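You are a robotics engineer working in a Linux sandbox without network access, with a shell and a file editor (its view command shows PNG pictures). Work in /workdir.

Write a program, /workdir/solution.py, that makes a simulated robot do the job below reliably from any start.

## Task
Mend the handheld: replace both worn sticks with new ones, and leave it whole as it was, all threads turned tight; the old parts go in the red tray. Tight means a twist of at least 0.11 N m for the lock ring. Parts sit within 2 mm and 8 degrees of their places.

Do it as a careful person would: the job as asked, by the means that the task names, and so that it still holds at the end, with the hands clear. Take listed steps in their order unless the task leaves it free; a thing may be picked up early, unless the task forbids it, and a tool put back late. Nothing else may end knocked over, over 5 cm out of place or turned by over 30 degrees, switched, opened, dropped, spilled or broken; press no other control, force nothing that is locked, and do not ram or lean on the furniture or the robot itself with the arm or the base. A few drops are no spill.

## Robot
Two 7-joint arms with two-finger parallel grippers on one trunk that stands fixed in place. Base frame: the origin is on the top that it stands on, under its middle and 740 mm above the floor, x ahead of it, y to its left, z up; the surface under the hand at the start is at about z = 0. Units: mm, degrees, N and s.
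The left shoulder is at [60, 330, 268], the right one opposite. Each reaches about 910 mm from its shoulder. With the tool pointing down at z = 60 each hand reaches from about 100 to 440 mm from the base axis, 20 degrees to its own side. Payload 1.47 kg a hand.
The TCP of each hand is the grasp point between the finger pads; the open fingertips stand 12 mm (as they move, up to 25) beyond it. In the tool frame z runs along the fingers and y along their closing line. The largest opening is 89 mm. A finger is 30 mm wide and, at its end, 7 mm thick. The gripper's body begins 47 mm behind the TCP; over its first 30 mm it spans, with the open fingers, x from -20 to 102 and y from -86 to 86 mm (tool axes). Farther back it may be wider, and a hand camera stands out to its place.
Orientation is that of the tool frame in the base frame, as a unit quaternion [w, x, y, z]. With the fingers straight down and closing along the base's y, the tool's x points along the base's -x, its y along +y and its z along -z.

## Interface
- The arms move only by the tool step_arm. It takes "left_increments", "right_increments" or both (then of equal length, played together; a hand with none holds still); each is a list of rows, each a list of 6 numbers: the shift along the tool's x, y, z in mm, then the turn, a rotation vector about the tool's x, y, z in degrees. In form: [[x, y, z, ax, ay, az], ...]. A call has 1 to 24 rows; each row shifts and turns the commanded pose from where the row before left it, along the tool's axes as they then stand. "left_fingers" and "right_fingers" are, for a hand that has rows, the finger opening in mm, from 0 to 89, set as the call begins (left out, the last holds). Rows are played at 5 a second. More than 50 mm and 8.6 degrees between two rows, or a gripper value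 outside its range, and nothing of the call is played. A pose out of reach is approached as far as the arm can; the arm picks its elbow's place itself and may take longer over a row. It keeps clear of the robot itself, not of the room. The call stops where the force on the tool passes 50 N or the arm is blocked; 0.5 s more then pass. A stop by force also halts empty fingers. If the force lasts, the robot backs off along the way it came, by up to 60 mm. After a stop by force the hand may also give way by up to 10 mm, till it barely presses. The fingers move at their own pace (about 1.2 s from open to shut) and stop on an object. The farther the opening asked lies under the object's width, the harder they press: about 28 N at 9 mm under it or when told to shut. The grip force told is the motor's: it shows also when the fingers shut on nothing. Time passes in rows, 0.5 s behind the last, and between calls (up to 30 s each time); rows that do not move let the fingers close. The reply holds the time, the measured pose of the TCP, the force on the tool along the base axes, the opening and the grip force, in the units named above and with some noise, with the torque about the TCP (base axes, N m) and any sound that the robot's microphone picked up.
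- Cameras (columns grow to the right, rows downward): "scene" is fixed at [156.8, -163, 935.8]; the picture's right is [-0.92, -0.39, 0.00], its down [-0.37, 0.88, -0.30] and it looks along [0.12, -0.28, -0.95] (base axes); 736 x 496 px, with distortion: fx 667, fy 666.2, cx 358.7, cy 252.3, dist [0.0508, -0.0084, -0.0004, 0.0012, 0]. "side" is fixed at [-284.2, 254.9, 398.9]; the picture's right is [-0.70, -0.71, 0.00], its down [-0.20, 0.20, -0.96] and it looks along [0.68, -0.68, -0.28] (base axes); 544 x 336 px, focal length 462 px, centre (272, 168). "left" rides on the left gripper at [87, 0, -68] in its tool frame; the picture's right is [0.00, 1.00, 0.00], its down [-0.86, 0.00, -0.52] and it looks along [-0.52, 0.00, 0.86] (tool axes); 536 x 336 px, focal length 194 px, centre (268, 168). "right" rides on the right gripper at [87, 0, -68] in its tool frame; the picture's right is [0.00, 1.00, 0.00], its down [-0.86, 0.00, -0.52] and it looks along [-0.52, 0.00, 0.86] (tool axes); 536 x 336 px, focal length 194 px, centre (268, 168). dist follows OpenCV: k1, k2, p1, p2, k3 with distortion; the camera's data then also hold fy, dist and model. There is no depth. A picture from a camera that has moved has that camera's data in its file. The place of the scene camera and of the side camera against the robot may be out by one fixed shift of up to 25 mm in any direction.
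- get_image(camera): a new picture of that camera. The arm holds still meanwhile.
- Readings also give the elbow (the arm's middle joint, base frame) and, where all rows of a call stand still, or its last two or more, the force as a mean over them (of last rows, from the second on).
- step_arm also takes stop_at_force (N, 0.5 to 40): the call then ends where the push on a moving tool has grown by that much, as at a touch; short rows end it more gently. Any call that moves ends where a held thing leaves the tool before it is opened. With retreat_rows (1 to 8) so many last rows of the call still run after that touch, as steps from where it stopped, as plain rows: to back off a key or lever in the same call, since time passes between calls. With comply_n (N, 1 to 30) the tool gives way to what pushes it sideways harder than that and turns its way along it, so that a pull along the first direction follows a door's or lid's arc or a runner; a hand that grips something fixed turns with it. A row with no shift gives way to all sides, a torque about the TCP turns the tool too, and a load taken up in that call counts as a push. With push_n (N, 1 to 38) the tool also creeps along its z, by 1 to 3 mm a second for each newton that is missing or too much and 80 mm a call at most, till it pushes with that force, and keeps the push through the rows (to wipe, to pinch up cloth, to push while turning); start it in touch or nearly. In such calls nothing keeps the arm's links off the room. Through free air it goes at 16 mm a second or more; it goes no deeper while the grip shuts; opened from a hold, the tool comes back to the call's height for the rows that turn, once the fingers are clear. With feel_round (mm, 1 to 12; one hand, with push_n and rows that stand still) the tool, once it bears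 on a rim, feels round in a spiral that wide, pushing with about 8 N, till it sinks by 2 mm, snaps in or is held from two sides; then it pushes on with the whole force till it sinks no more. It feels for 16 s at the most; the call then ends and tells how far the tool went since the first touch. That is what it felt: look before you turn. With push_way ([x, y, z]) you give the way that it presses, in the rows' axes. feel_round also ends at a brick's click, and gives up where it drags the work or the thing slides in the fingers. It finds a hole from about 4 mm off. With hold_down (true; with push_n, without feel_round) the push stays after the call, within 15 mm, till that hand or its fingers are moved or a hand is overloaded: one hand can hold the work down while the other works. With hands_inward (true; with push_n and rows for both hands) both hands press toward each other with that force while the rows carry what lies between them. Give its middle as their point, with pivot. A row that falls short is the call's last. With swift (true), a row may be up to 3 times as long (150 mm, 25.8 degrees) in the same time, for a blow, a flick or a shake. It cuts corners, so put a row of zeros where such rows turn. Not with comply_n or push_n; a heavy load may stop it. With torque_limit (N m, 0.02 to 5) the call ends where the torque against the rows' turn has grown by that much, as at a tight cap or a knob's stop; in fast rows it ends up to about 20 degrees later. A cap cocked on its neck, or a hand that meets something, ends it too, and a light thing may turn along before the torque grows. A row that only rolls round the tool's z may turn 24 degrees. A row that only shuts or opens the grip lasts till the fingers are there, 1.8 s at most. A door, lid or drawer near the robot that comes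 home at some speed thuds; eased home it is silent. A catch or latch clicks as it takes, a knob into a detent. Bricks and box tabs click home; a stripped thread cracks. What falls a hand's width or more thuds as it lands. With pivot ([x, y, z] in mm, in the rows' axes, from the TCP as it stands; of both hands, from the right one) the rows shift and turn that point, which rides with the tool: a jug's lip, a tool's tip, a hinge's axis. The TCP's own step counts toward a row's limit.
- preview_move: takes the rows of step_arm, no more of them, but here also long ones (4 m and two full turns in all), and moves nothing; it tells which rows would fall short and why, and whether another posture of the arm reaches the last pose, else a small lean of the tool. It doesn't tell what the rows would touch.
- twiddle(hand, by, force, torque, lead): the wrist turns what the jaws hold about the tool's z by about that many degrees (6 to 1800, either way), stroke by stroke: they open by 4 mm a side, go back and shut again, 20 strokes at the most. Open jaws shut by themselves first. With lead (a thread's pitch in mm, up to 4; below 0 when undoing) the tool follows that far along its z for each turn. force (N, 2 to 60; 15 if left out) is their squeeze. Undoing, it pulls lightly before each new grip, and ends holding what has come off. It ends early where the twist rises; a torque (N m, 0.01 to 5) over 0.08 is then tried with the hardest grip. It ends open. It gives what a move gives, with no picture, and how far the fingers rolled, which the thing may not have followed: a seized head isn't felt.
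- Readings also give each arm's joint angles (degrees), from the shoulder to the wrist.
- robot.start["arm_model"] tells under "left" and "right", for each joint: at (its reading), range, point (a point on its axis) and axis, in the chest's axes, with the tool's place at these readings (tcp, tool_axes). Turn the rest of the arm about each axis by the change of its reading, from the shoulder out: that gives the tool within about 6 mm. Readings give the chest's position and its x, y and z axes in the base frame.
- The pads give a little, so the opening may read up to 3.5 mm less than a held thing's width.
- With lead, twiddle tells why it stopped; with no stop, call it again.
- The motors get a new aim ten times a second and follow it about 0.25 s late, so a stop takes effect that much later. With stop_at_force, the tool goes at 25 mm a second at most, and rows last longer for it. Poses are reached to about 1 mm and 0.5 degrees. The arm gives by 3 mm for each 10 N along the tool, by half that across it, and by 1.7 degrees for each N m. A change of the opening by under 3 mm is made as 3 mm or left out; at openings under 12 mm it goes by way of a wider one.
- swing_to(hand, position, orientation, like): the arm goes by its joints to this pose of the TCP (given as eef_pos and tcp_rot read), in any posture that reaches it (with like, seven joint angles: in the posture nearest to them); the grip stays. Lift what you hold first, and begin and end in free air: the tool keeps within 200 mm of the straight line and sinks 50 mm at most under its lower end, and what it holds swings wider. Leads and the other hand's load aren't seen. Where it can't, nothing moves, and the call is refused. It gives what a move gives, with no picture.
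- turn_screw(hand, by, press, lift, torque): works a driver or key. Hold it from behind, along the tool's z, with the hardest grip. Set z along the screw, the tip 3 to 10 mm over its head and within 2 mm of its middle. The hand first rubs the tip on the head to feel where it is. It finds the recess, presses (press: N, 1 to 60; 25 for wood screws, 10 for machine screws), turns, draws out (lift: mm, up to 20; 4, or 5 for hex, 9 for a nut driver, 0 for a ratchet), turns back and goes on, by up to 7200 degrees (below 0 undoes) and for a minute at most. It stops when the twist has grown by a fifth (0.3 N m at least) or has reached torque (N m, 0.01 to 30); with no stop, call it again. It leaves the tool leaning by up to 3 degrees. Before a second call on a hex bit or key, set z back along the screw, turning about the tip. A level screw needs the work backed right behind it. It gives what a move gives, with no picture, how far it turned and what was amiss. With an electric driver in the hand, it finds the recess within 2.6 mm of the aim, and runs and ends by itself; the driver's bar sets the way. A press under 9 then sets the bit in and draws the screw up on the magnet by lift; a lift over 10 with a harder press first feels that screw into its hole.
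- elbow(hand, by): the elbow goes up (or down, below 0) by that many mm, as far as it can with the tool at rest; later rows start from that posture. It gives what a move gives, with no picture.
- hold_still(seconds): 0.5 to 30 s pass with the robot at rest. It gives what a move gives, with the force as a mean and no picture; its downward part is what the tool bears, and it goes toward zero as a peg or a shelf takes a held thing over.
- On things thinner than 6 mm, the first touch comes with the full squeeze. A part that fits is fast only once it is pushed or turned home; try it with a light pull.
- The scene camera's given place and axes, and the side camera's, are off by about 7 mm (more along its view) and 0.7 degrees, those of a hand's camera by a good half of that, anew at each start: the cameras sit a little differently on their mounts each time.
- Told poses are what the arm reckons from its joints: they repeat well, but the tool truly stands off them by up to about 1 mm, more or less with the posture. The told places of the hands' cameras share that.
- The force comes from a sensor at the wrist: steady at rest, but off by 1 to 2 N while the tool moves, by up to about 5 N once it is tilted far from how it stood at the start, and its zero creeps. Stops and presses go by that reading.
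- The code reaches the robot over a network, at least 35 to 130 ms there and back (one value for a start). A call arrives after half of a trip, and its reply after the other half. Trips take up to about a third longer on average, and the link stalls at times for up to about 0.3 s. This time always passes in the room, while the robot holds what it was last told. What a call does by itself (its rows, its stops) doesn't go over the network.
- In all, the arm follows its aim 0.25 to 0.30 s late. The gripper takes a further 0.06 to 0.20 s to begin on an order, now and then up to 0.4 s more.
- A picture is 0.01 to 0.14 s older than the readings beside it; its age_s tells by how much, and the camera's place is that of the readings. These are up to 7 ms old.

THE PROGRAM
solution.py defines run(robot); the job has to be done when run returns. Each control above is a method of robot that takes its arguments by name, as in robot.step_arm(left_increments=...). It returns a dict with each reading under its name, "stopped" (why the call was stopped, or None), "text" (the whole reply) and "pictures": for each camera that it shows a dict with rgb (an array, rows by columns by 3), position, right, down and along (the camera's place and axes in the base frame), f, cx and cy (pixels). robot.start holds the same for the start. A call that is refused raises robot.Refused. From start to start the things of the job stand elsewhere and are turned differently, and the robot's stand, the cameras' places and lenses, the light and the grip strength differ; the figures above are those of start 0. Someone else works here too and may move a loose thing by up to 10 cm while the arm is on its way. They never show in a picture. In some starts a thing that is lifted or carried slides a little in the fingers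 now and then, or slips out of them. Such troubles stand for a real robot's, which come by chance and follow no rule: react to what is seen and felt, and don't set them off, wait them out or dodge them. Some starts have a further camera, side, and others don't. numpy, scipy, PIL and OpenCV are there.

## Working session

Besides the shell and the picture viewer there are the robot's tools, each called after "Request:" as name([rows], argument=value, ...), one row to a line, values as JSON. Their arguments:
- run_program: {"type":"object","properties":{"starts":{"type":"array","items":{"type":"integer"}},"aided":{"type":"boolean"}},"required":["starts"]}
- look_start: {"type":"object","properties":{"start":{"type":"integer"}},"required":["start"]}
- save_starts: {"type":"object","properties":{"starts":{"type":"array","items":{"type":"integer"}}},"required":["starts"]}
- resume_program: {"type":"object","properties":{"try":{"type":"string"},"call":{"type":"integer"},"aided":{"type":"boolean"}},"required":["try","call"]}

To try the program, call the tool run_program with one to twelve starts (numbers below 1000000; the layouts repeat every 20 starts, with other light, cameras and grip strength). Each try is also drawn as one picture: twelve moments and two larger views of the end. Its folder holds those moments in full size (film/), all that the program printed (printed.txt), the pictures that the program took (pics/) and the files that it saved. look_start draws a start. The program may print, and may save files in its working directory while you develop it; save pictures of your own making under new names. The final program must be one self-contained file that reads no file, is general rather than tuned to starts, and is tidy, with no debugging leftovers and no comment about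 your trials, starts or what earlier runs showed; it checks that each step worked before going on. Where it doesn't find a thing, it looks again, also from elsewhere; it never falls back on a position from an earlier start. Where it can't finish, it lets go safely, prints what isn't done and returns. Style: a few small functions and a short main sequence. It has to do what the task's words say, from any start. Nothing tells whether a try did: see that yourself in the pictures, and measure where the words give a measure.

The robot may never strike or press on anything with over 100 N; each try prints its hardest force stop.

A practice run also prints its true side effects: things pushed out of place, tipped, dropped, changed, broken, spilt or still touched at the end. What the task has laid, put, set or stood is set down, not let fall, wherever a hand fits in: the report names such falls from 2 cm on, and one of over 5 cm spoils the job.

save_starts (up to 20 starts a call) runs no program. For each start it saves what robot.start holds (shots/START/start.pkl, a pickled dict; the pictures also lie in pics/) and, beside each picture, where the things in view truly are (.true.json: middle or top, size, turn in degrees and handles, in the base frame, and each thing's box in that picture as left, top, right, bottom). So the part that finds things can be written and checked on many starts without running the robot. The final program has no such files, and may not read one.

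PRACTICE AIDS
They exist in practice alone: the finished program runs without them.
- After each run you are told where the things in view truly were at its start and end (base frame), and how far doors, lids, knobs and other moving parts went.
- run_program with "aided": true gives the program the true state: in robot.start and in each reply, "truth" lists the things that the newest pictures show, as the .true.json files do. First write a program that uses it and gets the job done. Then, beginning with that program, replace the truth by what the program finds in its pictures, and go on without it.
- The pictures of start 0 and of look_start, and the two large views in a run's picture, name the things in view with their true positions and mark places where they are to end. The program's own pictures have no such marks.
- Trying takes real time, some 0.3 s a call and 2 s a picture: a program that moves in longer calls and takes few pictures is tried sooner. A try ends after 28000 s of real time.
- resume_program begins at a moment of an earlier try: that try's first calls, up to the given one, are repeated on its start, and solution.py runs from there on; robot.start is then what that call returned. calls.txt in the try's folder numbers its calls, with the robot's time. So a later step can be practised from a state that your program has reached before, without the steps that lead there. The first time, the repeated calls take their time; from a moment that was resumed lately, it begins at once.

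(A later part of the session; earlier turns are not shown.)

```bash
cd /workdir; grep -A14 "^DROP 6" runs/048_start320/log.txt | cut -c1-190; echo; grep -A12 "^DROP 2" runs/048_start329/log.txt | cut -c1-190;  echo; grep -A9 "^DROP 2" runs/048_start327/log.txt | cut -c1-190; echo; grep -A14 "^DROP 1" runs/048_start333/log.txt | cut -c1-190
```

```text
DROP 6 at [  3. 101.] -> [([221.0, -132.0, 6.0], 0), ([261.0, -172.0, 19.0], 42)] 68
 536.9 #071 .find_ring  -> (array([ 261.4, -170. ,   26.6]), 90) | p=[ 245.1 -238.9  140. ] yaw=-89 w=55.7 fz=0.0 tq=0.01 | worn[-6.1 18.9 32. ]y-90t0
 557.5 #071 ..touch  -> 40.0 | p=[ 261.3 -166.9   40. ] yaw=-90 w=59.6 fz=-0.2 tq=0.01 | lock[-0.3 -5.1 19. ]y165t42
 560.8 #071 .pick lock -> None | p=[ 261.3 -167.   101.2] yaw=-90 w=42.9 fz=-0.1 tq=0.01 | lock[-0.3 -5.  78. ]y167t42
 561.9 #072 .parking_spot  -> [ 282.1 -116.5] | p=[ 272.9 -180.5  100.2] yaw=-99 w=42.9 fz=-0.8 tq=0.01 | lock[-0.9 -4.5 77. ]y158t42
 566.3 #072 ..touch  -> 41.5 | p=[ 282.2 -117.3   41.5] yaw=-136 w=42.9 fz=0.7 tq=0.0 | lock[-3.2 -3.7 18. ]y121t42
 567.3 #072 ..touch  -> 41.5 | p=[ 282.2 -117.2   41.5] yaw=-136 w=42.9 fz=0.5 tq=0.01 | lock[-3.2 -3.8 18. ]y121t42
 567.3 #072 .set_down RAISED Setback('something is in the way of the lock ring') | p=[ 282.2 -117.2   41.5] yaw=-136 w=42.9 fz=0.5 tq=0.01 | lock[-3.2 -3.8 18. ]y121t42
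 567.3 #072 take_off_ring RAISED Setback('something is in the way of the lock ring') | p=[ 282.2 -117.2   41.5] yaw=-136 w=42.9 fz=0.5 tq=0.01 | lock[-3.2 -3.8 18. ]y121t42
take_off_ring: something is in the way of the lock ring
 576.7 #072 .touch  -> 41.8 | p=[ 261.1 -166.    41.8] yaw=-90 w=42.9 fz=0.3 tq=0.01 | lock[-0.1 -5.  18. ]y166t42
 578.9 #072 let_go  -> None | p=[ 260.6 -165.8   94.9] yaw=-90 w=56.1 fz=0.1 tq=0.01 | lock[ 0.4 -5.2 18. ]y166t41
 579.9 #073 ..locate lock -> None | p=[ 281.5 -116.8   94.5] yaw=-91 w=56.1 fz=-0.3 tq=0.0 | 
 589.1 #076 ..locate lock -> [ 221.2 -131.4   10.2] | p=[ 226.1 -131.9   94.3] yaw=-87 w=56.1 fz=-0.3 tq=0.0 | lock[-0.2 -0.6  6. ]y-83t0
 590.0 #077 ..locate lock -> None | p=[ 238.9 -145.7   94.4] yaw=-89 w=56.1 fz=-0.2 tq=0.01 | lock[-17.9  13.7   6. ]y-83t0

DROP 2 at [21. 88.] -> [([270.0, -80.0, 6.0], 0), ([342.0, -163.0, 19.0], 45)] 37
 335.0 #040 .find_ring  -> (array([ 343.5, -162.7,   23.2]), 0) | p=[ 312.2 -178.5  140.1] yaw=-84 w=56.5 fz=-0.3 tq=0.0 | worn[-23.2   7.5  32. ]y-90t0
 353.6 #040 ..touch  -> 38.8 | p=[ 346.5 -163.1   38.8] yaw=-180 w=60.5 fz=0.6 tq=0.0 | lock[-4.5  0.1 19. ]y-53t45
 356.9 #040 .pick lock -> None | p=[ 346.3 -162.7  100.5] yaw=-180 w=42.8 fz=-0.4 tq=-0.01 | lock[-4.3 -0.3 78. ]y-53t44
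 359.8 #041 .parking_spot  -> [333.7 -80.6] | p=[ 321.1 -129.9  100.2] yaw=-95 w=42.8 fz=-0.3 tq=-0.01 | lock[-0.1 -4.1 77. ]y32t44
 364.4 #041 ..touch  -> 41.6 | p=[333.4 -80.8  41.6] yaw=-137 w=42.8 fz=0.8 tq=-0.01 | lock[-3.4 -3.2 19. ]y-10t44
 365.4 #041 ..touch  -> 41.7 | p=[333.4 -80.8  41.7] yaw=-137 w=42.8 fz=0.4 tq=0.0 | lock[-3.4 -3.2 19. ]y-10t44
 365.4 #041 .set_down RAISED Setback('something is in the way of the lock ring') | p=[333.4 -80.8  41.7] yaw=-137 w=42.8 fz=0.4 tq=0.0 | lock[-3.4 -3.2 19. ]y-10t44
 365.4 #041 take_off_ring RAISED Setback('something is in the way of the lock ring') | p=[333.4 -80.8  41.7] yaw=-137 w=42.8 fz=0.4 tq=0.0 | lock[-3.4 -3.2 19. ]y-10t44
take_off_ring: something is in the way of the lock ring
 373.8 #041 .touch  -> 42.0 | p=[ 346.6 -162.3   42. ] yaw=-180 w=42.8 fz=-0.1 tq=0.01 | lock[-4.6  0.3 19. ]y-53t45
 376.0 #041 let_go  -> None | p=[ 346.4 -163.    96. ] yaw=-180 w=56.0 fz=-0.2 tq=0.0 | lock[-4.4  1.  19. ]y-53t45
 377.4 #042 ..locate lock -> None | p=[333.  -80.3  94.3] yaw=-183 w=56.0 fz=-0.1 tq=0.0 | 

DROP 2 at [ 10. 155.] -> [([271.0, -131.0, 6.0], 0), ([303.0, -150.0, 12.0], 17)] 33
 293.6 #036 .find_ring  -> (array([ 304.1, -150.9,   14.4]), 330) | p=[ 301.3 -182.2  140. ] yaw=-83 w=56.0 fz=0.1 tq=0.0 | 
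 310.0 #036 ..touch  -> 47.6 | p=[ 306.3 -152.3   47.6] yaw=-30 w=60.0 fz=2.7 tq=-0.01 | lock[-3.3  2.3 12. ]y-17t17
 318.0 #036 ..touch  -> 46.0 | p=[ 307.4 -152.3   46. ] yaw=-198 w=59.5 fz=1.3 tq=0.01 | lock[-4.4  2.3 12. ]y-17t17
 325.6 #036 ..touch  -> 45.4 | p=[ 306.1 -153.4   45.4] yaw=-42 w=60.0 fz=1.7 tq=-0.01 | lock[-3.1  3.4 12. ]y-17t17
 326.5 #036 .pick RAISED Setback('the fingers do not fit round the lock ring') | p=[ 306.1 -153.4   94.6] yaw=-42 w=60.0 fz=0.1 tq=-0.01 | lock[-3.1  3.4 12. ]y-17t17
 326.5 #036 take_off_ring RAISED Setback('the fingers do not fit round the lock ring') | p=[ 306.1 -153.4   94.6] yaw=-42 w=60.0 fz=0.1 tq=-0.01 | lock[-3.1  3.4 12. ]y-17t17
take_off_ring: the fingers do not fit round the lock ring
 327.3 #036 let_go  -> None | p=[ 306.3 -153.4   94.4] yaw=-42 w=60.0 fz=0.4 tq=0.0 | lock[-3.3  3.4 12. ]y-17t17
 336.8 #039 .find_ring  -> (array([ 304.1, -150.9,   14.4]), 330) | p=[ 300.9 -181.4  139.8] yaw=-83 w=56.0 fz=0.3 tq=0.0 | 

DROP 1 at [ 21. -73.] -> [([171.0, -30.0, 6.0], 0), ([235.0, -278.0, 27.0], 38)] 25
 253.0 #028 .find_ring  -> (array([ 237.3, -277.5,   33.5]), 0) | p=[ 211.1 -287.2  140.2] yaw=-99 w=56.4 fz=-0.1 tq=-0.01 | worn[-21.1  -1.8  32. ]y-90t0
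 271.5 #028 ..touch  -> 47.8 | p=[ 239.7 -277.1   47.8] yaw=-180 w=60.4 fz=0.3 tq=0.01 | lock[-4.7 -0.9 27. ]y39t38
 274.8 #028 .pick RAISED Setback('the lock ring is not in the fingers') | p=[ 239.9 -276.6   99.9] yaw=-180 w=38.0 fz=-0.6 tq=0.0 | lock[-0.9 -0.4 66. ]y44t51
 274.8 #028 take_off_ring RAISED Setback('the lock ring is not in the fingers') | p=[ 239.9 -276.6   99.9] yaw=-180 w=38.0 fz=-0.6 tq=0.0 | lock[-0.9 -0.4 66. ]y44t51
take_off_ring: the lock ring is not in the fingers
 276.9 #028 let_go  -> None | p=[ 238.9 -277.1   99.6] yaw=-180 w=56.0 fz=-0.3 tq=0.0 | lock[  1.1 -20.9  20. ]y79t46
 283.7 #031 .find_ring  -> (array([ 241.2, -297.6,   23. ]), 0) | p=[ 239.2 -276.3  139.4] yaw=-98 w=56.0 fz=-0.6 tq=0.0 | lock[  0.8 -21.7  20. ]y79t46
 302.1 #031 ..touch  -> 39.4 | p=[ 244.7 -297.4   39.4] yaw=-180 w=60.0 fz=0.0 tq=-0.01 | lock[-4.7 -0.6 20. ]y79t46
 306.8 #031 ..touch  -> 48.0 | p=[ 244.3 -297.8   48. ] yaw=-168 w=60.0 fz=0.1 tq=0.0 | lock[-4.3 -0.2 20. ]y79t46
 312.5 #031 ..touch  -> 39.3 | p=[ 243.6 -297.5   39.3] yaw=-192 w=60.0 fz=0.4 tq=0.0 | lock[-3.6 -0.5 20. ]y79t46
 313.8 #031 .pick RAISED Setback('the fingers do not fit round the lock ring') | p=[ 243.4 -297.8   94.6] yaw=-192 w=60.0 fz=-1.0 tq=0.01 | lock[-3.4 -0.2 20. ]y79t46
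 313.8 #031 take_off_ring RAISED Setback('the fingers do not fit round the lock ring') | p=[ 243.4 -297.8   94.6] yaw=-192 w=60.0 fz=-1.0 tq=0.01 | lock[-3.4 -0.2 20. ]y79t46
take_off_ring: the fingers do not fit round the lock ring
 314.6 #031 let_go  -> None | p=[ 243.5 -297.7   94.4] yaw=-192 w=60.0 fz=-0.6 tq=0.0 | lock[-3.5 -0.3 20. ]y79t46
```

```bash
cd /workdir; wc -l dev/main.py dev/wrap.py; sed -n 1,420p dev/main.py
```

```text
  803 dev/main.py
   54 dev/wrap.py
  857 total
"""Replaces both sticks of the handheld, working with the right hand and the camera on it.

Lengths are in mm and angles in degrees. A part's place is the middle of its top face.
"""
from collections import namedtuple
from copy import copy
from itertools import chain, combinations, product

import cv2
import numpy as np
from scipy.optimize import least_squares
from scipy.spatial.transform import Rotation as Rot

SHOULDER = np.array([60.0, -330.0])
NEAREST = 131  # to the shoulder's axis, for the hand
WORK_POSTURE = np.array([110.0, 35.0, -122.0, 138.0, -148.0, -68.0, -30.0])
HAND_BALLS = np.array([[0, 0, -140, 55], [0, 60, -55, 35], [0, -60, -55, 35],
                       [87, 0, -68, 30], [0, 25, 5, 25], [0, -25, 5, 25]], float)
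LOOKOUTS = ((70, 20, -175), (20, 110, -110), (20, -60, -90), (50, 0, 0))  # x, y from the work, yaw
HOVER, LOWEST = 95, 22
STILL = [[0] * 6] * 3

SIDES = 'left', 'right'
SOCKET_GAP = 168
COLLAR_TOP, RING_TIGHT, RING_PARKED = 32, 38, 11  # heights of top faces
CAP_SEATED, CAP_IN_TRAY, CAP_ON_HANDHELD, LYING = 50.5, 40.5, 65, 22
CAP_OFFSET = np.array([-0.5, 1.3])  # from the stick's axis, with its flat toward +x
PITCH = 1.5
RING_LOOSE, RING_GRIP = 52, 30  # openings between strokes and during them
TIGHT = 0.22  # N m, twice what is asked


class Setback(Exception):
    """A step did not work out."""


# ---------------------------------------------------------------- geometry

def direction(vector):
    return np.degrees(np.arctan2(vector[1], vector[0]))


def turned(vector, angle):
    return Rot.from_euler('z', angle, degrees=True).apply([*vector, 0])[:2]


def apart(a, b):
    """The level distance between points."""
    return np.linalg.norm(np.asarray(a)[..., :2] - np.asarray(b)[..., :2], axis=-1)


def pointing_down(yaw):
    return Rot.from_euler('z', yaw, degrees=True).as_matrix() @ np.diag([-1.0, 1.0, -1.0])


def outward(xy):
    """The yaw that puts the camera on the far side of the hand, where the arm has most room."""
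    return direction(xy[:2] - SHOULDER) - 180


def jaw_yaws(xy, swivels):
    """Yaws at these angles from outward, each turned by 180 degrees if the wrist needs that."""
    return outward(xy) + (np.array(swivels) + 55) % 180 - 55


def grid(centre, half, step):
    ticks = np.arange(-half, half + step / 2, step)
    return np.dstack(np.meshgrid(ticks, ticks, indexing='ij')) + centre[:2]


# ---------------------------------------------------------------- seeing

def lightness(rgb):
    return np.log(np.maximum(rgb @ np.float32([0.3, 0.3, 0.4]), 0) + 15)


def blueness(rgb):
    return (rgb[..., 2] - rgb[..., 0]) / 50


def red(rgb):
    return rgb[..., 0] > 1.9 * rgb[..., 1] + 10


def green(rgb):
    return (rgb[..., 1] > 1.15 * rgb[..., 0] + 5) & (rgb[..., 1] > rgb[..., 2])


# edges: (radius, sign of the shade's step outward); least: lowest score that counts as seen;
# widths: what the grip may read when it holds the part; depth: height of the TCP over the top
# face when gripped; carry: its height when carrying
Kind = namedtuple('Kind', 'name shade edges least opening widths depth carry')
RING = Kind('lock ring', lightness, ((21.7, -1), (11.3, 1)), 0.42, 56, (38, 48), 16.5, 86)
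TIPPED_RING = RING._replace(least=0.37, opening=60, depth=13, carry=100)
STICK = Kind('new stick', blueness, ((9.2, -1),), 0.6, 36, (13, 23), 14.5, 100)
WORN = Kind('worn stick', None, None, None, 56, (8, 45), 8, 96)
COLLAR = Kind('socket', lightness, ((18.7, -1), (14.8, 1)), 0.36, 56, None, None, None)


class View:
    """A picture of the hand's camera; mount holds the shift and turn of its true seat."""

    def __init__(self, picture, mount):
        self.rgb, self.mount = picture['rgb'].astype(np.float32), mount
        self.told_place = np.array(picture['position'], float)
        self.told_axes = np.array([picture['right'], picture['down'], picture['along']], float)
        self.focal, self.middle = picture['f'], np.array([picture['cx'], picture['cy']]) - 0.5

    @property
    def eye(self):
        return self.told_place + self.mount[:3] @ self.told_axes

    def pixel(self, points):
        axes = Rot.from_rotvec(self.mount[3:], degrees=True).as_matrix() @ self.told_axes
        local = (points - self.eye) @ axes.T
        return self.middle + self.focal * local[..., :2] / np.maximum(local[..., 2:], 1)

    def sample(self, xy, z):
        """The colours seen at a 2-D array of points on the level z."""
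        where = self.pixel(np.dstack([xy, np.full(xy.shape[:2], z)])).astype(np.float32)
        return cv2.remap(self.rgb, where, None, cv2.INTER_CUBIC)

    def tipped(self, pivot, turn):
        """The same picture in a frame that is turned about a pivot."""
        view = copy(self)
        view.told_place, view.told_axes = pivot + (self.told_place - pivot) @ turn, self.told_axes @ turn
        return view


def slopes(shade):
    """The shade's gradient, of about unit length at any clear edge."""
    slope = np.dstack(np.gradient(cv2.GaussianBlur(shade, (0, 0), 0.7)))
    return slope / (np.linalg.norm(slope, axis=-1, keepdims=True) + 0.04)


def circles(views, kind, centre, reach):
    """Scores and places of the likeliest parts of a kind on centre's level, best first."""
    xy = grid(centre, reach + 26, 1)
    slope = np.mean([slopes(kind.shade(view.sample(xy, centre[2]))) for view in views], 0)
    around = grid(np.zeros(2), 24, 1)
    far = np.linalg.norm(around, axis=-1, keepdims=True) + 1e-6
    bands = [(np.exp(-(far - radius) ** 2), sign) for radius, sign in kind.edges]
    kernel = np.mean([sign * band / band.sum() for band, sign in bands], 0) * around / far
    score = sum(cv2.filter2D(slope[..., i], -1, kernel[..., i]) for i in (0, 1))[26:-26, 26:-26]
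    peaks = (score > kind.least) & (score == cv2.dilate(score, np.ones((21, 21))))
    found = [(value, np.r_[place, centre[2]]) for value, place in zip(score[peaks], xy[26:-26, 26:-26][peaks])]
    return sorted(found, key=lambda hit: -hit[0])


def fit_edges(view, kind, place):
    """Moves a part's place until its round edges fit the picture."""
    angles = np.linspace(0, 2 * np.pi, 72, endpoint=False)
    rays, along = np.c_[np.cos(angles), np.sin(angles)], np.arange(-2, 2.01, 0.2)
    fit = np.r_[place[:2], [radius for radius, _ in kind.edges]]
    for _ in range(3):
        rows, offsets, weights = [], [], []
        for i, (_, sign) in enumerate(kind.edges):
            profile = kind.shade(view.sample(fit[:2] + rays[:, None] * (fit[2 + i] + along)[:, None], place[2]))
            rise = np.maximum(sign * np.gradient(profile, 0.2, axis=1), 0) ** 3 * np.exp(-(along / 1.6) ** 2) + 1e-9
            rows.append(np.c_[rays, np.tile(np.eye(len(kind.edges))[i], (len(rays), 1))])
            offsets.append(rise @ along / rise.sum(1))
            weights.append(np.minimum(np.cbrt(rise.max(1)) / 0.15, 1))
        rows, offsets, weights = map(np.concatenate, (rows, offsets, weights))
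        fit += least_squares(lambda x: weights * (rows @ x - offsets), 0 * fit, loss='soft_l1', f_scale=0.2).x
    return np.r_[fit[:2], place[2]]


def spot(view, kind, guess, reach):
    """The place of a part near a guess, at its level or a little off it; or None."""
    for rise in (0, 7, -7):
        if found := circles([view], kind, guess + [0, 0, rise], reach):
            return fit_edges(view, kind, found[0][1])


Tray = namedtuple('Tray', 'middle angle whole bare view')


def see_tray(view, colour, around):
    """The largest patch of a tray's colour, with the direction of its long side; or None."""
    xy = grid(around, 260, 1)
    mask = cv2.morphologyEx(colour(view.sample(xy, 14)).astype(np.uint8), cv2.MORPH_OPEN, np.ones((3, 3)))
    outlines = cv2.findContours(mask.T.copy(), cv2.RETR_EXTERNAL, cv2.CHAIN_APPROX_SIMPLE)[0]
    outline = max(outlines, key=cv2.contourArea, default=None)
    if outline is None or cv2.contourArea(outline) < 1500:
        return None
    middle, size, angle = cv2.minAreaRect(outline)
    whole = 108 < max(size) < 132 and 64 < min(size) < 90
    return Tray(xy[0, 0] + middle, angle + 90 * (size[0] < size[1]), whole, int(mask.sum()), view)


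# ---------------------------------------------------------------- the hand

class Hand:
    """One gripper, moved in the base frame with its fingers pointing down."""

    def __init__(self, robot, side):
        self.robot, self.side = robot, side
        self.mount, self.dropped = np.zeros(6), False
        self.load = self.source = self.last_held = None
        self.read(robot.start, anew=True)

    def read(self, reply, anew):
        self.place = np.array(reply[self.side + '_eef_pos'], float)
        self.joints = np.array(reply[self.side + '_joint angles'])
        self.width, self.stopped = reply[self.side + '_grip_width'], reply['stopped']
        self.force, self.twist = reply[self.side + '_ft_force'][2], reply[self.side + '_ft_torque'][2]
        if anew or self.stopped:
            self.aim = self.place
            self.axes = Rot.from_quat(np.roll(reply[self.side + '_tcp_rot'], -1)).as_matrix()

    @property
    def yaw(self):
        return (direction(-self.axes[:, 0]) - 60) % 360 - 300

    def holds(self, kind):
        return kind.widths[0] < self.width < kind.widths[1]

    def step(self, rows, fingers=None, **options):
        rows = np.array(rows, float)
        rows[:, :3] = np.diff(rows[:, :3].cumsum(0).round(1), axis=0, prepend=0)  # shifts count in tenths
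        if fingers is not None:
            options[self.side + '_fingers'] = fingers
        reply = self.robot.step_arm(**{self.side + '_increments': rows.tolist()}, **options)
        for row in rows:
            self.aim = self.aim + self.axes @ row[:3]
            self.axes = self.axes @ Rot.from_rotvec(row[3:], degrees=True).as_matrix()
        short = 'out of reach' in reply['text']
        self.read(reply, anew=short or 'push_n' in options)
        if self.load:
            self.last_held = self.place
            if not self.holds(self.load) or 'left the tool' in (self.stopped or ''):
                lost, self.load, self.dropped = self.load, None, True
                raise Setback(f'the {lost.name} is not in the fingers')
        if short or self.stopped and 'asked' not in self.stopped:
            raise Setback(self.stopped or 'a pose is out of reach')

    def go(self, xy, z, yaw=None, pace=30, **options):
        """Moves straight, but round the shoulder, and takes out any tilt on the way."""
        goal, yaw = np.r_[xy[:2], z], self.yaw if yaw is None else yaw
        tilt = Rot.from_matrix(pointing_down(self.yaw).T @ self.axes).as_rotvec(degrees=True)
        turn = np.hypot(yaw - self.yaw, np.linalg.norm(tilt))
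        count = int(np.ceil(max(np.linalg.norm(goal - self.aim) / pace, turn / 8, 1)))
        points = np.linspace(self.aim, goal, count + 1)
        spokes = points[:, :2] - SHOULDER
        radii = np.linalg.norm(spokes, axis=1, keepdims=True)
        points[:, :2] = SHOULDER + spokes * np.maximum(min(NEAREST + 15, *radii[[0, -1]]) / radii, 1)
        frames = [pointing_down(angle) @ Rot.from_rotvec(rest, degrees=True).as_matrix()
                  for angle, rest in zip(np.linspace(self.yaw, yaw, count + 1), np.linspace(tilt, 0, count + 1))]
        rows = [[*(a.T @ (q - p)), *Rot.from_matrix(a.T @ b).as_rotvec(degrees=True)]
                for p, q, a, b in zip(points, points[1:], frames, frames[1:])]
        for first in range(0, count, 24):
            self.step(rows[first:first + 24], **options)
            if self.stopped:
                break

    def lift(self, z, **options):
        self.go(self.aim, z, **options)

    def touch(self, xy, z):
        """Goes gently down toward z and tells the height at which it stopped."""
        self.go(xy, z, pace=2.5, stop_at_force=2.5)
        return self.place[2]

    def roll(self, angle, pace, sink=0, **options):
        count = max(int(np.ceil(abs(angle) / pace)), 1)
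        self.step(STILL[:1] + [[0, 0, sink / count, 0, 0, angle / count]] * count, **options)

    def release(self):
        self.load = None
        self.step(STILL[:1], min(self.width + 18, RING.opening))

    def grasp(self, kind):
        self.load, self.source, self.dropped = kind, (self.aim, self.yaw), False
        self.step(STILL[:1], kind.widths[0] - 8)

    def look(self):
        return View(self.robot.get_image(camera=self.side)['pictures'][self.side], self.mount)


# ---------------------------------------------------------------- getting the arms into place

def forward(start, angles):
    """Joint points, TCP and tool axes of the right arm for each row of joint angles."""
    model, points = start['arm_model']['right'], []
    turn, shift = np.tile(np.eye(3), (len(angles), 1, 1)), np.tile(start['chest position'], (len(angles), 1))
    for i, (point, axis) in enumerate(zip(np.array(model['point']), np.array(model['axis']))):
        points.append(turn @ point + shift)
        turn = turn @ Rot.from_rotvec(np.outer(angles[:, i] - model['at'][i], axis), degrees=True).as_matrix()
        shift = points[-1] - turn @ point
    return np.stack(points, 1), turn @ model['tcp'] + shift, turn @ np.array(model['tool_axes']).T


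def off_segment(points, a, b):
    share = np.clip(((points - a) * (b - a)).sum(-1) / ((b - a) ** 2).sum(-1), 0, 1)
    return np.linalg.norm(points - a - share[..., None] * (b - a), axis=-1)


def over_boards(x, z):
    """How far a point is above the boards that lean at the back of the bench."""
    return np.maximum(z - 290, 0.92 * (340 - x) + 0.39 * z)


def clearances(start, angles):
    """Gaps from balls along the arm to the walls, the bench, the boards and the robot itself."""
    joints, tcp, axes = forward(start, angles)
    shoulder, elbow, wrist = joints[:, 1:2], joints[:, 3:4], joints[:, 4:5]
    hand = tcp[:, None] + HAND_BALLS[:, :3] @ axes.transpose(0, 2, 1)
    balls = np.concatenate([elbow, (elbow + wrist) / 2, wrist, hand], 1)
    radii = np.r_[135, 110, 100, HAND_BALLS[:, 3]]
    x, y, z = balls.transpose(2, 0, 1)
    mast = off_segment(balls, np.array([20.0, 0, 0]), np.array([-120.0, 0, 900])) - 15
    room = np.stack([y + 495, 120 - y, 645 - x, z - 90, over_boards(x, z), mast], 1) - radii
    own = np.min([off_segment(hand, shoulder, joints[:, 2:3]), off_segment(hand, shoulder, shoulder * [1, 1, 0]),
                  np.linalg.norm(hand - shoulder, axis=-1) - 20], 0)
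    return np.hstack([room.reshape(len(angles), -1), own - 70 - radii[3:]])


def plan_postures(start, angles, random):
    """Postures that lead from these joint angles to the work posture, clear of the room."""
    low, high = np.array(start['arm_model']['right']['range']).T
    least = np.minimum(clearances(start, angles[None])[0] - 3, 15)

    def cost(postures):
        path = np.concatenate([np.linspace(a, b, 12) for a, b in zip(postures, postures[1:])])
        lack = np.maximum(least - clearances(start, path), 0).max(1)
        return lack.sum() + 10 * lack.max() + 0.02 * np.linalg.norm(np.diff(postures, axis=0), axis=1).sum()

    def improved(best):
        lowest = cost(best)
        for _ in range(1500):
            trial = best.copy()
            change = random.normal(0, random.choice([4, 15, 40]), (3, 7)) * (random.random((3, 7)) < 0.3)
            trial[1:-1] = np.clip(trial[1:-1] + change, low + 10, high - 10)
            if (value := cost(trial)) < lowest:
                best, lowest = trial, value
        return best

    return min((improved(np.linspace(angles, WORK_POSTURE, 5)) for _ in range(4)), key=cost)[1:]


def unfold(robot, hand):
    """Moves the left hand aside and brings the right arm to a posture that reaches all the work."""
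    left = Hand(robot, 'left')
    left.go(left.aim - [30, 0, 0], 350)
    left.go([330, 300], 350)
    hand.release()
    random = np.random.default_rng(0)
    for _ in range(5):
        if over_boards(*hand.aim[::2]) < 45:
            hand.lift(345)
        postures = plan_postures(robot.start, hand.joints, random)
        try:
            for posture, _, tcp, axes in zip(postures, *forward(robot.start, postures)):
                reply = robot.swing_to(hand='right', position=tcp.tolist(), like=posture.tolist(),
                                       orientation=np.roll(Rot.from_matrix(axes).as_quat(), 1).tolist())
                hand.read(reply, anew=True)
                if hand.stopped:
                    break
        except robot.Refused:
            continue
        if np.abs(hand.joints - WORK_POSTURE).max() < 45:
            return hand.lift(hand.aim[2])
    raise Setback('the right arm did not reach its work posture')


# ---------------------------------------------------------------- finding things

class Bench:
    """The sockets, the direction of their keys, and where each lock ring was seen last."""

    def __init__(self, rings):
        self.rings = sorted(rings, key=lambda ring: -ring[1])
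        self.sockets = [ring[:2] for ring in self.rings]
        self.middle = np.mean(self.sockets, 0)
        self.key = direction(self.sockets[0] - self.sockets[1]) - 90
        self.tray_before = {}

    def covers(self, xy, margin=0):
        """Whether points lie on the handheld or within a margin of it."""
        ahead, left = ((xy - self.middle) @ turned(axis, self.key) for axis in np.eye(2))
        return (np.abs(ahead + 12) < 45 + margin) & (np.abs(left) < 113 + margin)

    def in_reach(self, xy):
        """Whether points lie on the part of the bench where the hand can work."""
        x, y = np.moveaxis(xy[..., :2] - self.middle, -1, 0)
        return (-130 < x) & (x < 180) & (y < 225) & (xy[..., 1] > -465) & (apart(xy, SHOULDER) > NEAREST)

    def is_other_ring(self, place, side):
        return np.linalg.norm(place - self.rings[1 - side]) < 9

    def cap(self, side):
        return np.r_[self.sockets[side] + turned(CAP_OFFSET, self.key), CAP_SEATED]


def lookouts(hand, middle):
    """Pictures of the whole work from above, from one side after another."""
    hand.lift(max(hand.aim[2], 120))
    for x, y, yaw in LOOKOUTS[::-1] if hand.yaw > -30 else LOOKOUTS:
        hand.go(middle + [x, y], 200, yaw, fingers=RING.opening)
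        yield hand.look()


def locate(hand, kind, guess):
    """Hovers over a part and crosses the sight lines of two pictures; None if it isn't there."""
    place, across, sums = guess, np.zeros((3, 3)), np.zeros(3)
    for yaw in sorted(outward(guess) + np.array([-45, 45]), key=lambda yaw: abs(yaw - hand.yaw)):
        hand.go(place, max(HOVER, guess[2] + 35), yaw, fingers=kind.opening)
        view = hand.look()
        place = spot(view, kind, place, 15)
        if place is None:
            return None
        line = (place - view.eye) / np.linalg.norm(place - view.eye)
        across += np.eye(3) - np.outer(line, line)
        sums += view.eye - line * (line @ view.eye)
    return np.linalg.solve(across, sums)


def sightings(view, bench, kind, levels):
    """Likely places of parts of a kind on and around the handheld, best first."""
    hits = [hit for z in levels for hit in circles([view], kind, np.r_[bench.middle, z], 240)]
```

```bash
cd /workdir; sed -n 420,900p dev/main.py; cat dev/wrap.py
```

```text
    hits = [hit for z in levels for hit in circles([view], kind, np.r_[bench.middle, z], 240)]
    return [place for _, place in sorted(hits, key=lambda hit: -hit[0]) if bench.in_reach(place)]


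def calibrate(hand, view, rings):
    """Works out the camera's true seat from pictures of one ring, and with it both rings' places."""
    seen = [(view, i, view.pixel(fit_edges(view, RING, ring))) for i, ring in enumerate(rings)]
    rings = np.array(rings)

    def misfit(values):
        hand.mount[:], rings[:, :2] = values[:6], values[6:].reshape(2, 2)
        errors = [view.pixel(rings[i]) - pixel for view, i, pixel in seen]
        return np.r_[np.concatenate(errors) / 0.5, hand.mount / [3, 3, 7, 0.5, 0.5, 0.5]]

    for yaw, z, shift in ((60, 140, 0), (45, HOVER, 0), (0, HOVER, 50), (-45, HOVER, 0), (0, HOVER, 0)):
        hand.go(rings[0, :2] + [shift / 2, -shift], z, outward(rings[0]) + yaw)
        view = hand.look()
        place = spot(view, RING, rings[0], 25)
        if place is not None:
            seen.append((view, 0, view.pixel(place)))
            misfit(least_squares(misfit, np.r_[hand.mount, rings[:, :2].ravel()], loss='soft_l1').x)
    return rings if len(seen) >= 6 else None


def survey(hand):
    """Finds the handheld by its two lock rings."""
    middle = hand.aim[:2] - LOOKOUTS[-1][:2]
    for view in lookouts(hand, middle):
        found = [place for _, place in circles([view], RING, np.r_[middle, RING_TIGHT], 240)]
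        pairs = [pair for pair in combinations(found, 2) if abs(apart(*pair) - SOCKET_GAP) < 15]
        rings = calibrate(hand, view, sorted(pairs[0], key=lambda ring: -ring[1])) if pairs else None
        if rings is not None:
            return Bench(rings)
    raise Setback('the handheld was not found')


def fallen_rings(hand, near):
    """Rings at any slant round a point, best first: their places and, unless level, the way they face."""
    pivot, views, hits = np.r_[near[:2], 35], [], []
    hand.lift(140)
    for yaw in jaw_yaws(pivot, (-45, 10, 65)):
        hand.go(pivot, 140, yaw, fingers=RING.opening)
        views.append(hand.look())
    for tilt, facing in [(0, 0), *product((25, 42), range(0, 360, 15))]:
        turn = Rot.from_rotvec([*turned([0, tilt], facing), 0], degrees=True).as_matrix()
        tipped = [view.tipped(pivot, turn) for view in views]
        hits += [(score, pivot + turn @ (place - pivot), facing if tilt else None) for rise in range(-56, 57, 4)
                 for score, place in circles(tipped, TIPPED_RING, pivot + [0, 0, rise], 70)]
    while hits:
        _, place, facing = max(hits, key=lambda hit: hit[0])
        yield place, facing
        hits = [hit for hit in hits if apart(hit[1], place) > 25]


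def ring_guesses(hand, bench, side):
    if hand.dropped:
        yield from fallen_rings(hand, hand.last_held)
    yield bench.rings[side], None
    for view in lookouts(hand, bench.middle):
        for place in sightings(view, bench, RING, (RING_PARKED, 25, RING_TIGHT, 55))[:4]:
            yield place, None
    yield from fallen_rings(hand, bench.rings[side])


def find_ring(hand, bench, side):
    """The ring's place and, unless it is level, the way it faces."""
    for guess, facing in ring_guesses(hand, bench, side):
        if not bench.is_other_ring(guess, side):
            ring = locate(hand, RING, guess) if facing is None else guess
            if ring is not None and not bench.is_other_ring(ring, side):
                bench.rings[side] = ring
                return ring, facing
    raise Setback('a lock ring was not found')


def find_tray(hand, bench, colour):
    for view in lookouts(hand, bench.middle):
        tray = see_tray(view, colour, bench.middle + [100, 0])
        if tray and tray.whole:
            return tray
    raise Setback(f'the {colour.__name__} tray was not found')


def find_new_stick(hand, bench):
    """The place of a standing new stick, and the direction of its flat, which faces along the tray's width."""
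    for view in lookouts(hand, bench.middle):
        tray = see_tray(view, green, bench.middle + [100, 0])
        flat = bench.key + ((tray.angle - bench.key) % 180 - 90 if tray else 0)
        for guess in sightings(view, bench, STICK, (CAP_IN_TRAY, CAP_ON_HANDHELD)):
            level = CAP_ON_HANDHELD if bench.covers(guess[:2]) else CAP_IN_TRAY
            if guess[2] == level and min(apart(guess, socket) for socket in bench.sockets) > 20:
                cap = locate(hand, STICK, guess)
                if cap is not None and abs(cap[2] - level) < 8:
                    return cap, flat
    raise Setback('no standing new stick was found')


def newcomer(before, now, bench, side, near):
    """The place of a thing near a point, out of its socket, that only one of two like views shows; or None."""
    xy = grid(near, 100, 2)
    tops = np.where(bench.covers(xy), CAP_SEATED, LYING)
    old, new = (np.log(cv2.blur(np.abs(view.sample(xy, tops - 10)), (2, 2)) + 15) for view in (before, now))
    changed = np.abs(new - old - np.median(new - old, (0, 1))).max(-1) > 0.25
    changed &= (apart(xy, bench.sockets[side]) > 25) & bench.in_reach(xy)
    share = cv2.GaussianBlur(changed.astype(np.float32), (0, 0), 6)
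    return np.dstack([xy, tops]).reshape(-1, 3)[share.argmax()] if share.max() > 0.25 else None


def parking_spot(hand, bench, side):
    """A free place on the bench beside the handheld's left end."""
    hand.go(bench.sockets[0] + [30, 40], hand.load.carry, outward(bench.sockets[0]) + 50)
    wish = bench.middle + turned([-22, 174], bench.key)
    xy = grid(wish, 200, 2)
    rgb = hand.look().sample(xy, 8)
    ahead, left = np.moveaxis((xy - bench.middle) @ np.c_[turned([1, 0], bench.key), turned([0, 1], bench.key)], -1, 0)
    taken = cv2.medianBlur((red(rgb) | green(rgb) | (blueness(rgb) > 0.5)).astype(np.uint8), 3) > 0
    taken |= bench.covers(xy, 18)
    taken |= apart(xy, bench.rings[1 - side]) < 22
    room = 2 * cv2.distanceTransform((~taken).astype(np.uint8), cv2.DIST_L2, 5)
    worth = np.minimum(room, 44) - 0.08 * apart(xy, wish)
    worth[(left > 188) | (left < 140) | (ahead > 120) | (ahead < -70) | (apart(xy, [0, 0]) < 165)] = 0
    return xy.reshape(-1, 2)[worth.argmax()]


def place_in_tray(hand, tray):
    """Looks at the red tray from close by and picks its emptier end."""
    middle = tray.middle
    for swivel in (30, 0, 45, -20):
        hand.go(middle - [40, 0], WORN.carry, outward(middle) + swivel)
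        view = hand.look()
        tray = see_tray(view, red, middle)
        middle = tray.middle if tray else middle
        if tray and tray.whole:
            ends = [middle + turned([shift, 0], tray.angle) for shift in (-25, 25)]
            return max(ends, key=lambda end: red(view.sample(grid(end, 14, 1), 6)).mean())
    raise Setback('the red tray is not where it was')


# ---------------------------------------------------------------- handling parts

def ring_yaws(xy, other):
    """Yaws for gripping a ring on the bench; those that put a finger on the other ring come last."""
    def crowded(yaw):
        ahead, aside = np.abs(turned(other[:2] - xy[:2], -yaw))
        return np.hypot(max(ahead - 15, 0), max(aside - 37, 0)) < 27
    return sorted(jaw_yaws(xy, (0, -25, 25, -50, 50, 75, 105)), key=crowded)


def reach_round(hand, kind, place, yaws):
    """Lowers the open fingers round a part, at the first yaw at which nothing is in their way."""
    z, above = place[2] + kind.depth, max(HOVER, place[2] + 35)
    for yaw in yaws:
        hand.go(place, above, yaw, fingers=kind.opening)
        hand.lift(z + 18)
        if hand.touch(place, z) < z + 3:
            return
        hand.lift(above)
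    raise Setback(f'the fingers do not fit round the {kind.name}')


def pick(hand, kind, place, yaws):
    reach_round(hand, kind, place, yaws)
    hand.grasp(kind)
    hand.lift(max(kind.carry, hand.aim[2] + 20), pace=10)


def set_down(hand, xy, z):
    """Lowers the held part until it rests, with the TCP near z, and lets go."""
    hand.lift(z + 20)
    if hand.touch(xy, LOWEST) > z + 9 and hand.touch(xy, LOWEST) > z + 9:
        raise Setback(f'something is in the way of the {hand.load.name}')
    hand.release()
    hand.lift(HOVER)


def feel_in(hand, xy, rim, spacing):
    """Tries xy, then places round it, until the held part sinks past the TCP height rim."""
    offsets = [turned([lap * spacing, 0], angle) for lap in (1, 2) for angle in np.arange(0, 360, 60 / lap)]
    z = rim + 2
    for offset in [np.zeros(2)] + offsets:
        hand.go(xy + offset, z + 5)
        z = hand.touch(xy + offset, rim - 22)
        if z < rim - 5:
            return
    raise Setback(f'the {hand.load.name} does not go in')


def let_go(hand):
    """Puts back whatever is held and lifts the hand clear."""
    if hand.load:
        kind, (place, yaw) = hand.load, hand.source
        if apart(hand.aim, place) > 3:
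            hand.lift(kind.carry)
            hand.go(place, kind.carry, yaw)
        hand.touch(place, min(place[2], hand.aim[2]) - 3)
    if hand.width < RING_LOOSE:
        hand.release()
    hand.lift(max(HOVER, hand.aim[2]))


def comes_free(hand, idle, cap):
    """Draws the held ring up a little, centring it under the cap; if the handheld hangs on it, puts it back."""
    start = hand.aim
    hand.go(cap, start[2] + 5)
    hand.step(STILL)
    if hand.force > idle - 1.4:
        return True
    hand.go(start, start[2])
    return False


def unscrew(hand, ring, cap):
    """Turns a ring off its thread, stroke by stroke, and lifts it over the stick's cap."""
    first, loose = outward(ring) - 45, ring[2] > RING_TIGHT + 1.7
    reach_round(hand, RING, np.r_[ring[:2], RING_TIGHT], [first + 60 * loose])
    hand.step(STILL)
    idle = hand.force
    if loose:  # at the thread's very start it jams, unless it is turned in first
        hand.roll(60, 9, fingers=RING_GRIP, torque_limit=0.1)
    for stroke in range(8 * loose, 18):  # the short first stroke makes the thread end within a stroke
        hand.roll(-90 if stroke else -30, 15, -PITCH / 4, fingers=RING_GRIP)
        if stroke >= 8:
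            hand.grasp(RING)
            if comes_free(hand, idle, cap):
                return hand.lift(RING.carry, pace=6)
            hand.load = None
        hand.roll(hand.yaw - first, 22.5, hand.place[2] - RING_TIGHT - RING.depth, fingers=RING_LOOSE)
    raise Setback('a lock ring does not come off')


def screw_on(hand, socket):
    """Turns a ring that rests on its thread until the twist is reached; tells how far it went."""
    first, total, snug = outward(socket) + 45, 0, False
    for stroke in range(14):
        hand.step(STILL[:1], RING_LOOSE)
        hand.go(socket, RING_TIGHT + 18)
        hand.roll(-30 * round((first - hand.yaw) / 30), 22.5)
        before = hand.yaw
        if snug:
            hand.step(STILL[:1], RING_GRIP)
            while hand.twist < TIGHT and before - hand.yaw < 60:
                hand.step([[0, 0, 0, 0, 0, 1.5]] + STILL)
            if hand.twist >= TIGHT:
                return total + before - hand.yaw
        else:
            push = {'push_n': 2} if stroke == 0 else {}
            hand.roll(90, 15 if 0 < stroke < 6 else 9, PITCH / 4, fingers=RING_GRIP, torque_limit=0.1, **push)
        snug = hand.stopped or hand.twist > 0.07
        total += before - hand.yaw
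    raise Setback('a lock ring does not get tight')


def wiggle(hand, swivel):
    """Presses lightly on the held stick while it circles and swivels, so that its key drops in."""
    phase = np.linspace(0, 2 * np.pi, 23)
    radius = 1.5 * np.sin(phase / 2)
    path = np.c_[radius * np.cos(3 * phase), radius * np.sin(3 * phase), np.zeros((23, 3)), swivel * np.sin(phase)]
    hand.step(np.r_[np.diff(path, axis=0), STILL[:2]], push_n=3)


# ---------------------------------------------------------------- the steps of the job

def take_off_ring(hand, bench, side):
    """Ends with the ring lying flat on the bench, whether it was on its thread or has fallen."""
    for _ in range(3):
        ring, facing = find_ring(hand, bench, side)
        if facing is not None:
            across = jaw_yaws(ring, facing - outward(ring) + np.array([0, 12, -12]))
            pick(hand, TIPPED_RING, ring + [*turned([3, 0], facing), 0], across)
        elif ring[2] < RING_PARKED + 2.5:
            return ring
        elif apart(ring, bench.sockets).min() < 6 and ring[2] < RING_TIGHT + 9:
            at = apart(ring, bench.sockets).argmin()
            if ring[2] < RING_TIGHT + 1.7:
                bench.sockets[at] = ring[:2]
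            unscrew(hand, ring, bench.cap(at))
        else:
            pick(hand, RING, ring, ring_yaws(ring, bench.rings[1 - side]))
        xy = parking_spot(hand, bench, side)
        hand.go(xy, hand.load.carry, ring_yaws(xy, bench.rings[1 - side])[0])
        bench.rings[side] = np.r_[xy, RING_PARKED]
        set_down(hand, xy, RING_PARKED + RING.depth + 4)
    raise Setback('a lock ring does not lie flat')


def find_socket(hand, bench, side):
    collar = locate(hand, COLLAR, np.r_[bench.sockets[side], COLLAR_TOP])
    if collar is None or abs(collar[2] - COLLAR_TOP) > 4:
        raise Setback('the open socket was not seen')
    bench.sockets[side] = collar[:2]
    return collar[:2]


def bin_worn_stick(hand, bench, side):
    """Ends when the worn stick covers a part of the red tray, whether it was in its socket or has fallen."""
    for _ in range(3):
        tray = find_tray(hand, bench, red)
        before = bench.tray_before.setdefault(side, tray)
        if tray.bare < before.bare - 450:
            return
        place = newcomer(before.view, tray.view, bench, side, hand.last_held)
        if place is None:
            find_socket(hand, bench, side)
            place = bench.cap(side)
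        pick(hand, WORN, place, jaw_yaws(place, (45, -45, 0, 90, 22, -22, 67, 112)))
        xy = place_in_tray(hand, tray)
        hand.go(xy, WORN.carry)
        set_down(hand, xy, CAP_IN_TRAY + WORN.depth)
    raise Setback('the worn stick is not seen in the red tray')


def fit_new_stick(hand, bench, side):
    socket = find_socket(hand, bench, side)
    seat, yaw = bench.cap(side), outward(socket) + 35
    if spot(hand.look(), STICK, seat, 10) is None:
        cap, flat = find_new_stick(hand, bench)
        pick(hand, STICK, cap, [yaw + flat - bench.key])
        hand.go(seat, STICK.carry, yaw)
        feel_in(hand, seat[:2], 82.5, 1.2)
        hand.release()
        hand.lift(HOVER)
    for attempt in range(9):
        cap = locate(hand, STICK, seat)
        if cap is None:
            break
        if cap[2] < CAP_SEATED + 2.3 and apart(cap, seat) < 3:
            return
        reach_round(hand, STICK, np.r_[seat[:2], cap[2]], [yaw])
        hand.grasp(STICK)
        if attempt < 3:
            wiggle(hand, 5 * 2 ** attempt)
        else:  # its flat may face anywhere after a fall
            hand.roll(75, 4, push_n=3, torque_limit=0.06)
        hand.release()
        hand.lift(HOVER)
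    raise Setback('a new stick is not seated')


def fit_ring(hand, bench, side):
    socket = find_socket(hand, bench, side) if bench.rings[side][2] < 20 else bench.sockets[side]
    ring = take_off_ring(hand, bench, side)
    pick(hand, RING, np.r_[ring[:2], RING_PARKED], ring_yaws(ring, bench.rings[1 - side]))
    bench.rings[side] = np.r_[socket, RING_TIGHT]
    hand.go(socket, RING.carry, outward(socket) + 45)
    feel_in(hand, socket + turned(CAP_OFFSET, bench.key) / 3, 72, 1.5)
    hand.load = None
    total = screw_on(hand, socket)
    hand.release()
    hand.lift(HOVER)
    ring, _ = find_ring(hand, bench, side)
    if total < 540 or ring[2] > RING_TIGHT + 2:
        raise Setback('a lock ring went tight before it was down')


def persist(step, hand, bench, side):
    """Does a step, beginning it afresh after a setback."""
    for attempt in range(5):
        try:
            if attempt:
                let_go(hand)
            return step(hand, bench, side)
        except Setback as setback:
            print(f'{step.__name__}: {setback}')
    raise Setback(f'{step.__name__} failed')


def run(robot):
    hand = Hand(robot, 'right')
    steps = [(step, side) for step in (take_off_ring, bin_worn_stick, fit_new_stick, fit_ring) for side in (0, 1)]
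    try:
        unfold(robot, hand)
        bench = survey(hand)
        while steps:
            persist(steps[0][0], hand, bench, steps[0][1])
            steps.pop(0)
        print('Both sticks are replaced and both lock rings are tight.')
    except (Setback, robot.Refused) as trouble:
        undone = ', '.join(f'{step.__name__} ({SIDES[side]})' for step, side in steps)
        print(f'Stopped: {trouble}. Not done: {undone}.')
    try:
        let_go(hand)
        hand.lift(max(hand.aim[2], 160))
    except (Setback, robot.Refused) as trouble:
        print(f'The hand could not be lifted clear: {trouble}')


# ======================= DEV ONLY
import pickle, functools
np.set_printoptions(precision=1, suppress=True, linewidth=250)
_P = print
def _out(*a):
    with open('log.txt', 'a') as f: _P(*a, file=f)
def print(*a):
    _out(*a); _P(*a)
_S = dict(n=0, hand=None, fn=[], r={})
_read, _look = Hand.read, Hand.look
def _rd(self, reply, anew):
    _read(self, reply, anew)
    if self.side == 'right': _S['hand'], _S['r'] = self, reply
    if _S['fn'] and _S['fn'][-1] == 'screw_on' and self.width < 48: _S.setdefault('tw', []).append(f"{self.yaw:.0f}:{self.twist}{'S' if self.stopped else ''}")
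    elif _S.get('tw') and 'screw_on' not in _S['fn']: _out('twists', ' '.join(_S.pop('tw')))
    snd = [l for l in reply['text'].split('\n') if 'sound' in l.lower() or 'reach' in l]
    if snd or (self.stopped and 'asked' not in self.stopped): _log(f'!! {self.stopped} {snd}')
Hand.read = _rd
def _lk(self):
    r = self.robot.get_image(camera='right'); _S['n'] += 1; _S['r'] = dict(r, t=_S['r']['t'])
    pickle.dump(dict(pic=r['pictures']['right'], p=self.place, R=self.axes, w=self.width, truth=r.get('truth'), mount=self.mount.copy()), open(f"{_S['n']:03d}_{_S['fn'][-1] if _S['fn'] else 'x'}.pkl", 'wb'))
    return View(r['pictures']['right'], self.mount)
Hand.look = _lk
def _near(p):
    out = []
    for x in _S['r'].get('truth') or []:
        if 'centre' in x and x['name'] in ('lock ring', 'new stick', 'worn stick') and apart(x['centre'], p) < 25:
            out.append(f"{x['name'][:4]}{np.array(x['centre']) - [p[0], p[1], 0]}y{x['yaw']:.0f}t{x['tilt']}")
    return ' '.join(out)
def _log(msg, p=None):
    h = _S['hand']
    _out(f"{_S['r'].get('t'):6.1f} #{_S['n']:03d} {'.' * len(_S['fn'])}{msg} | p={h.place} yaw={h.yaw:.0f} w={h.width} fz={h.force} tq={h.twist} | {_near(h.place if p is None else p)}")
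def _traced(f, name):
    @functools.wraps(f)
    def g(*a, **k):
        _S['fn'].append(name)
        try: r = f(*a, **k)
        except Exception as e:
            _S['fn'].pop(); _log(f'{name} RAISED {e!r}'); raise
        _S['fn'].pop()
        kind = next((x.name[:4] for x in a if isinstance(x, Kind)), '')
        _log(f"{name} {kind} -> {r[:4] if isinstance(r, Tray) else r if not isinstance(r, Bench) else (r.sockets, r.key, a[0].mount)}", r if name == 'locate' and r is not None else None)
        return r
    return g
for _n in 'find_ring newcomer unfold survey locate find_tray find_new_stick parking_spot place_in_tray pick set_down let_go comes_free unscrew screw_on wiggle take_off_ring bin_worn_stick fit_new_stick fit_ring'.split():
    globals()[_n] = _traced(globals()[_n], _n)
Hand.touch = _traced(Hand.touch, 'touch')
_run = run
def run(robot):
    try: _run(robot)
    except Exception:
        import traceback; print('CRASH', traceback.format_exc())
```

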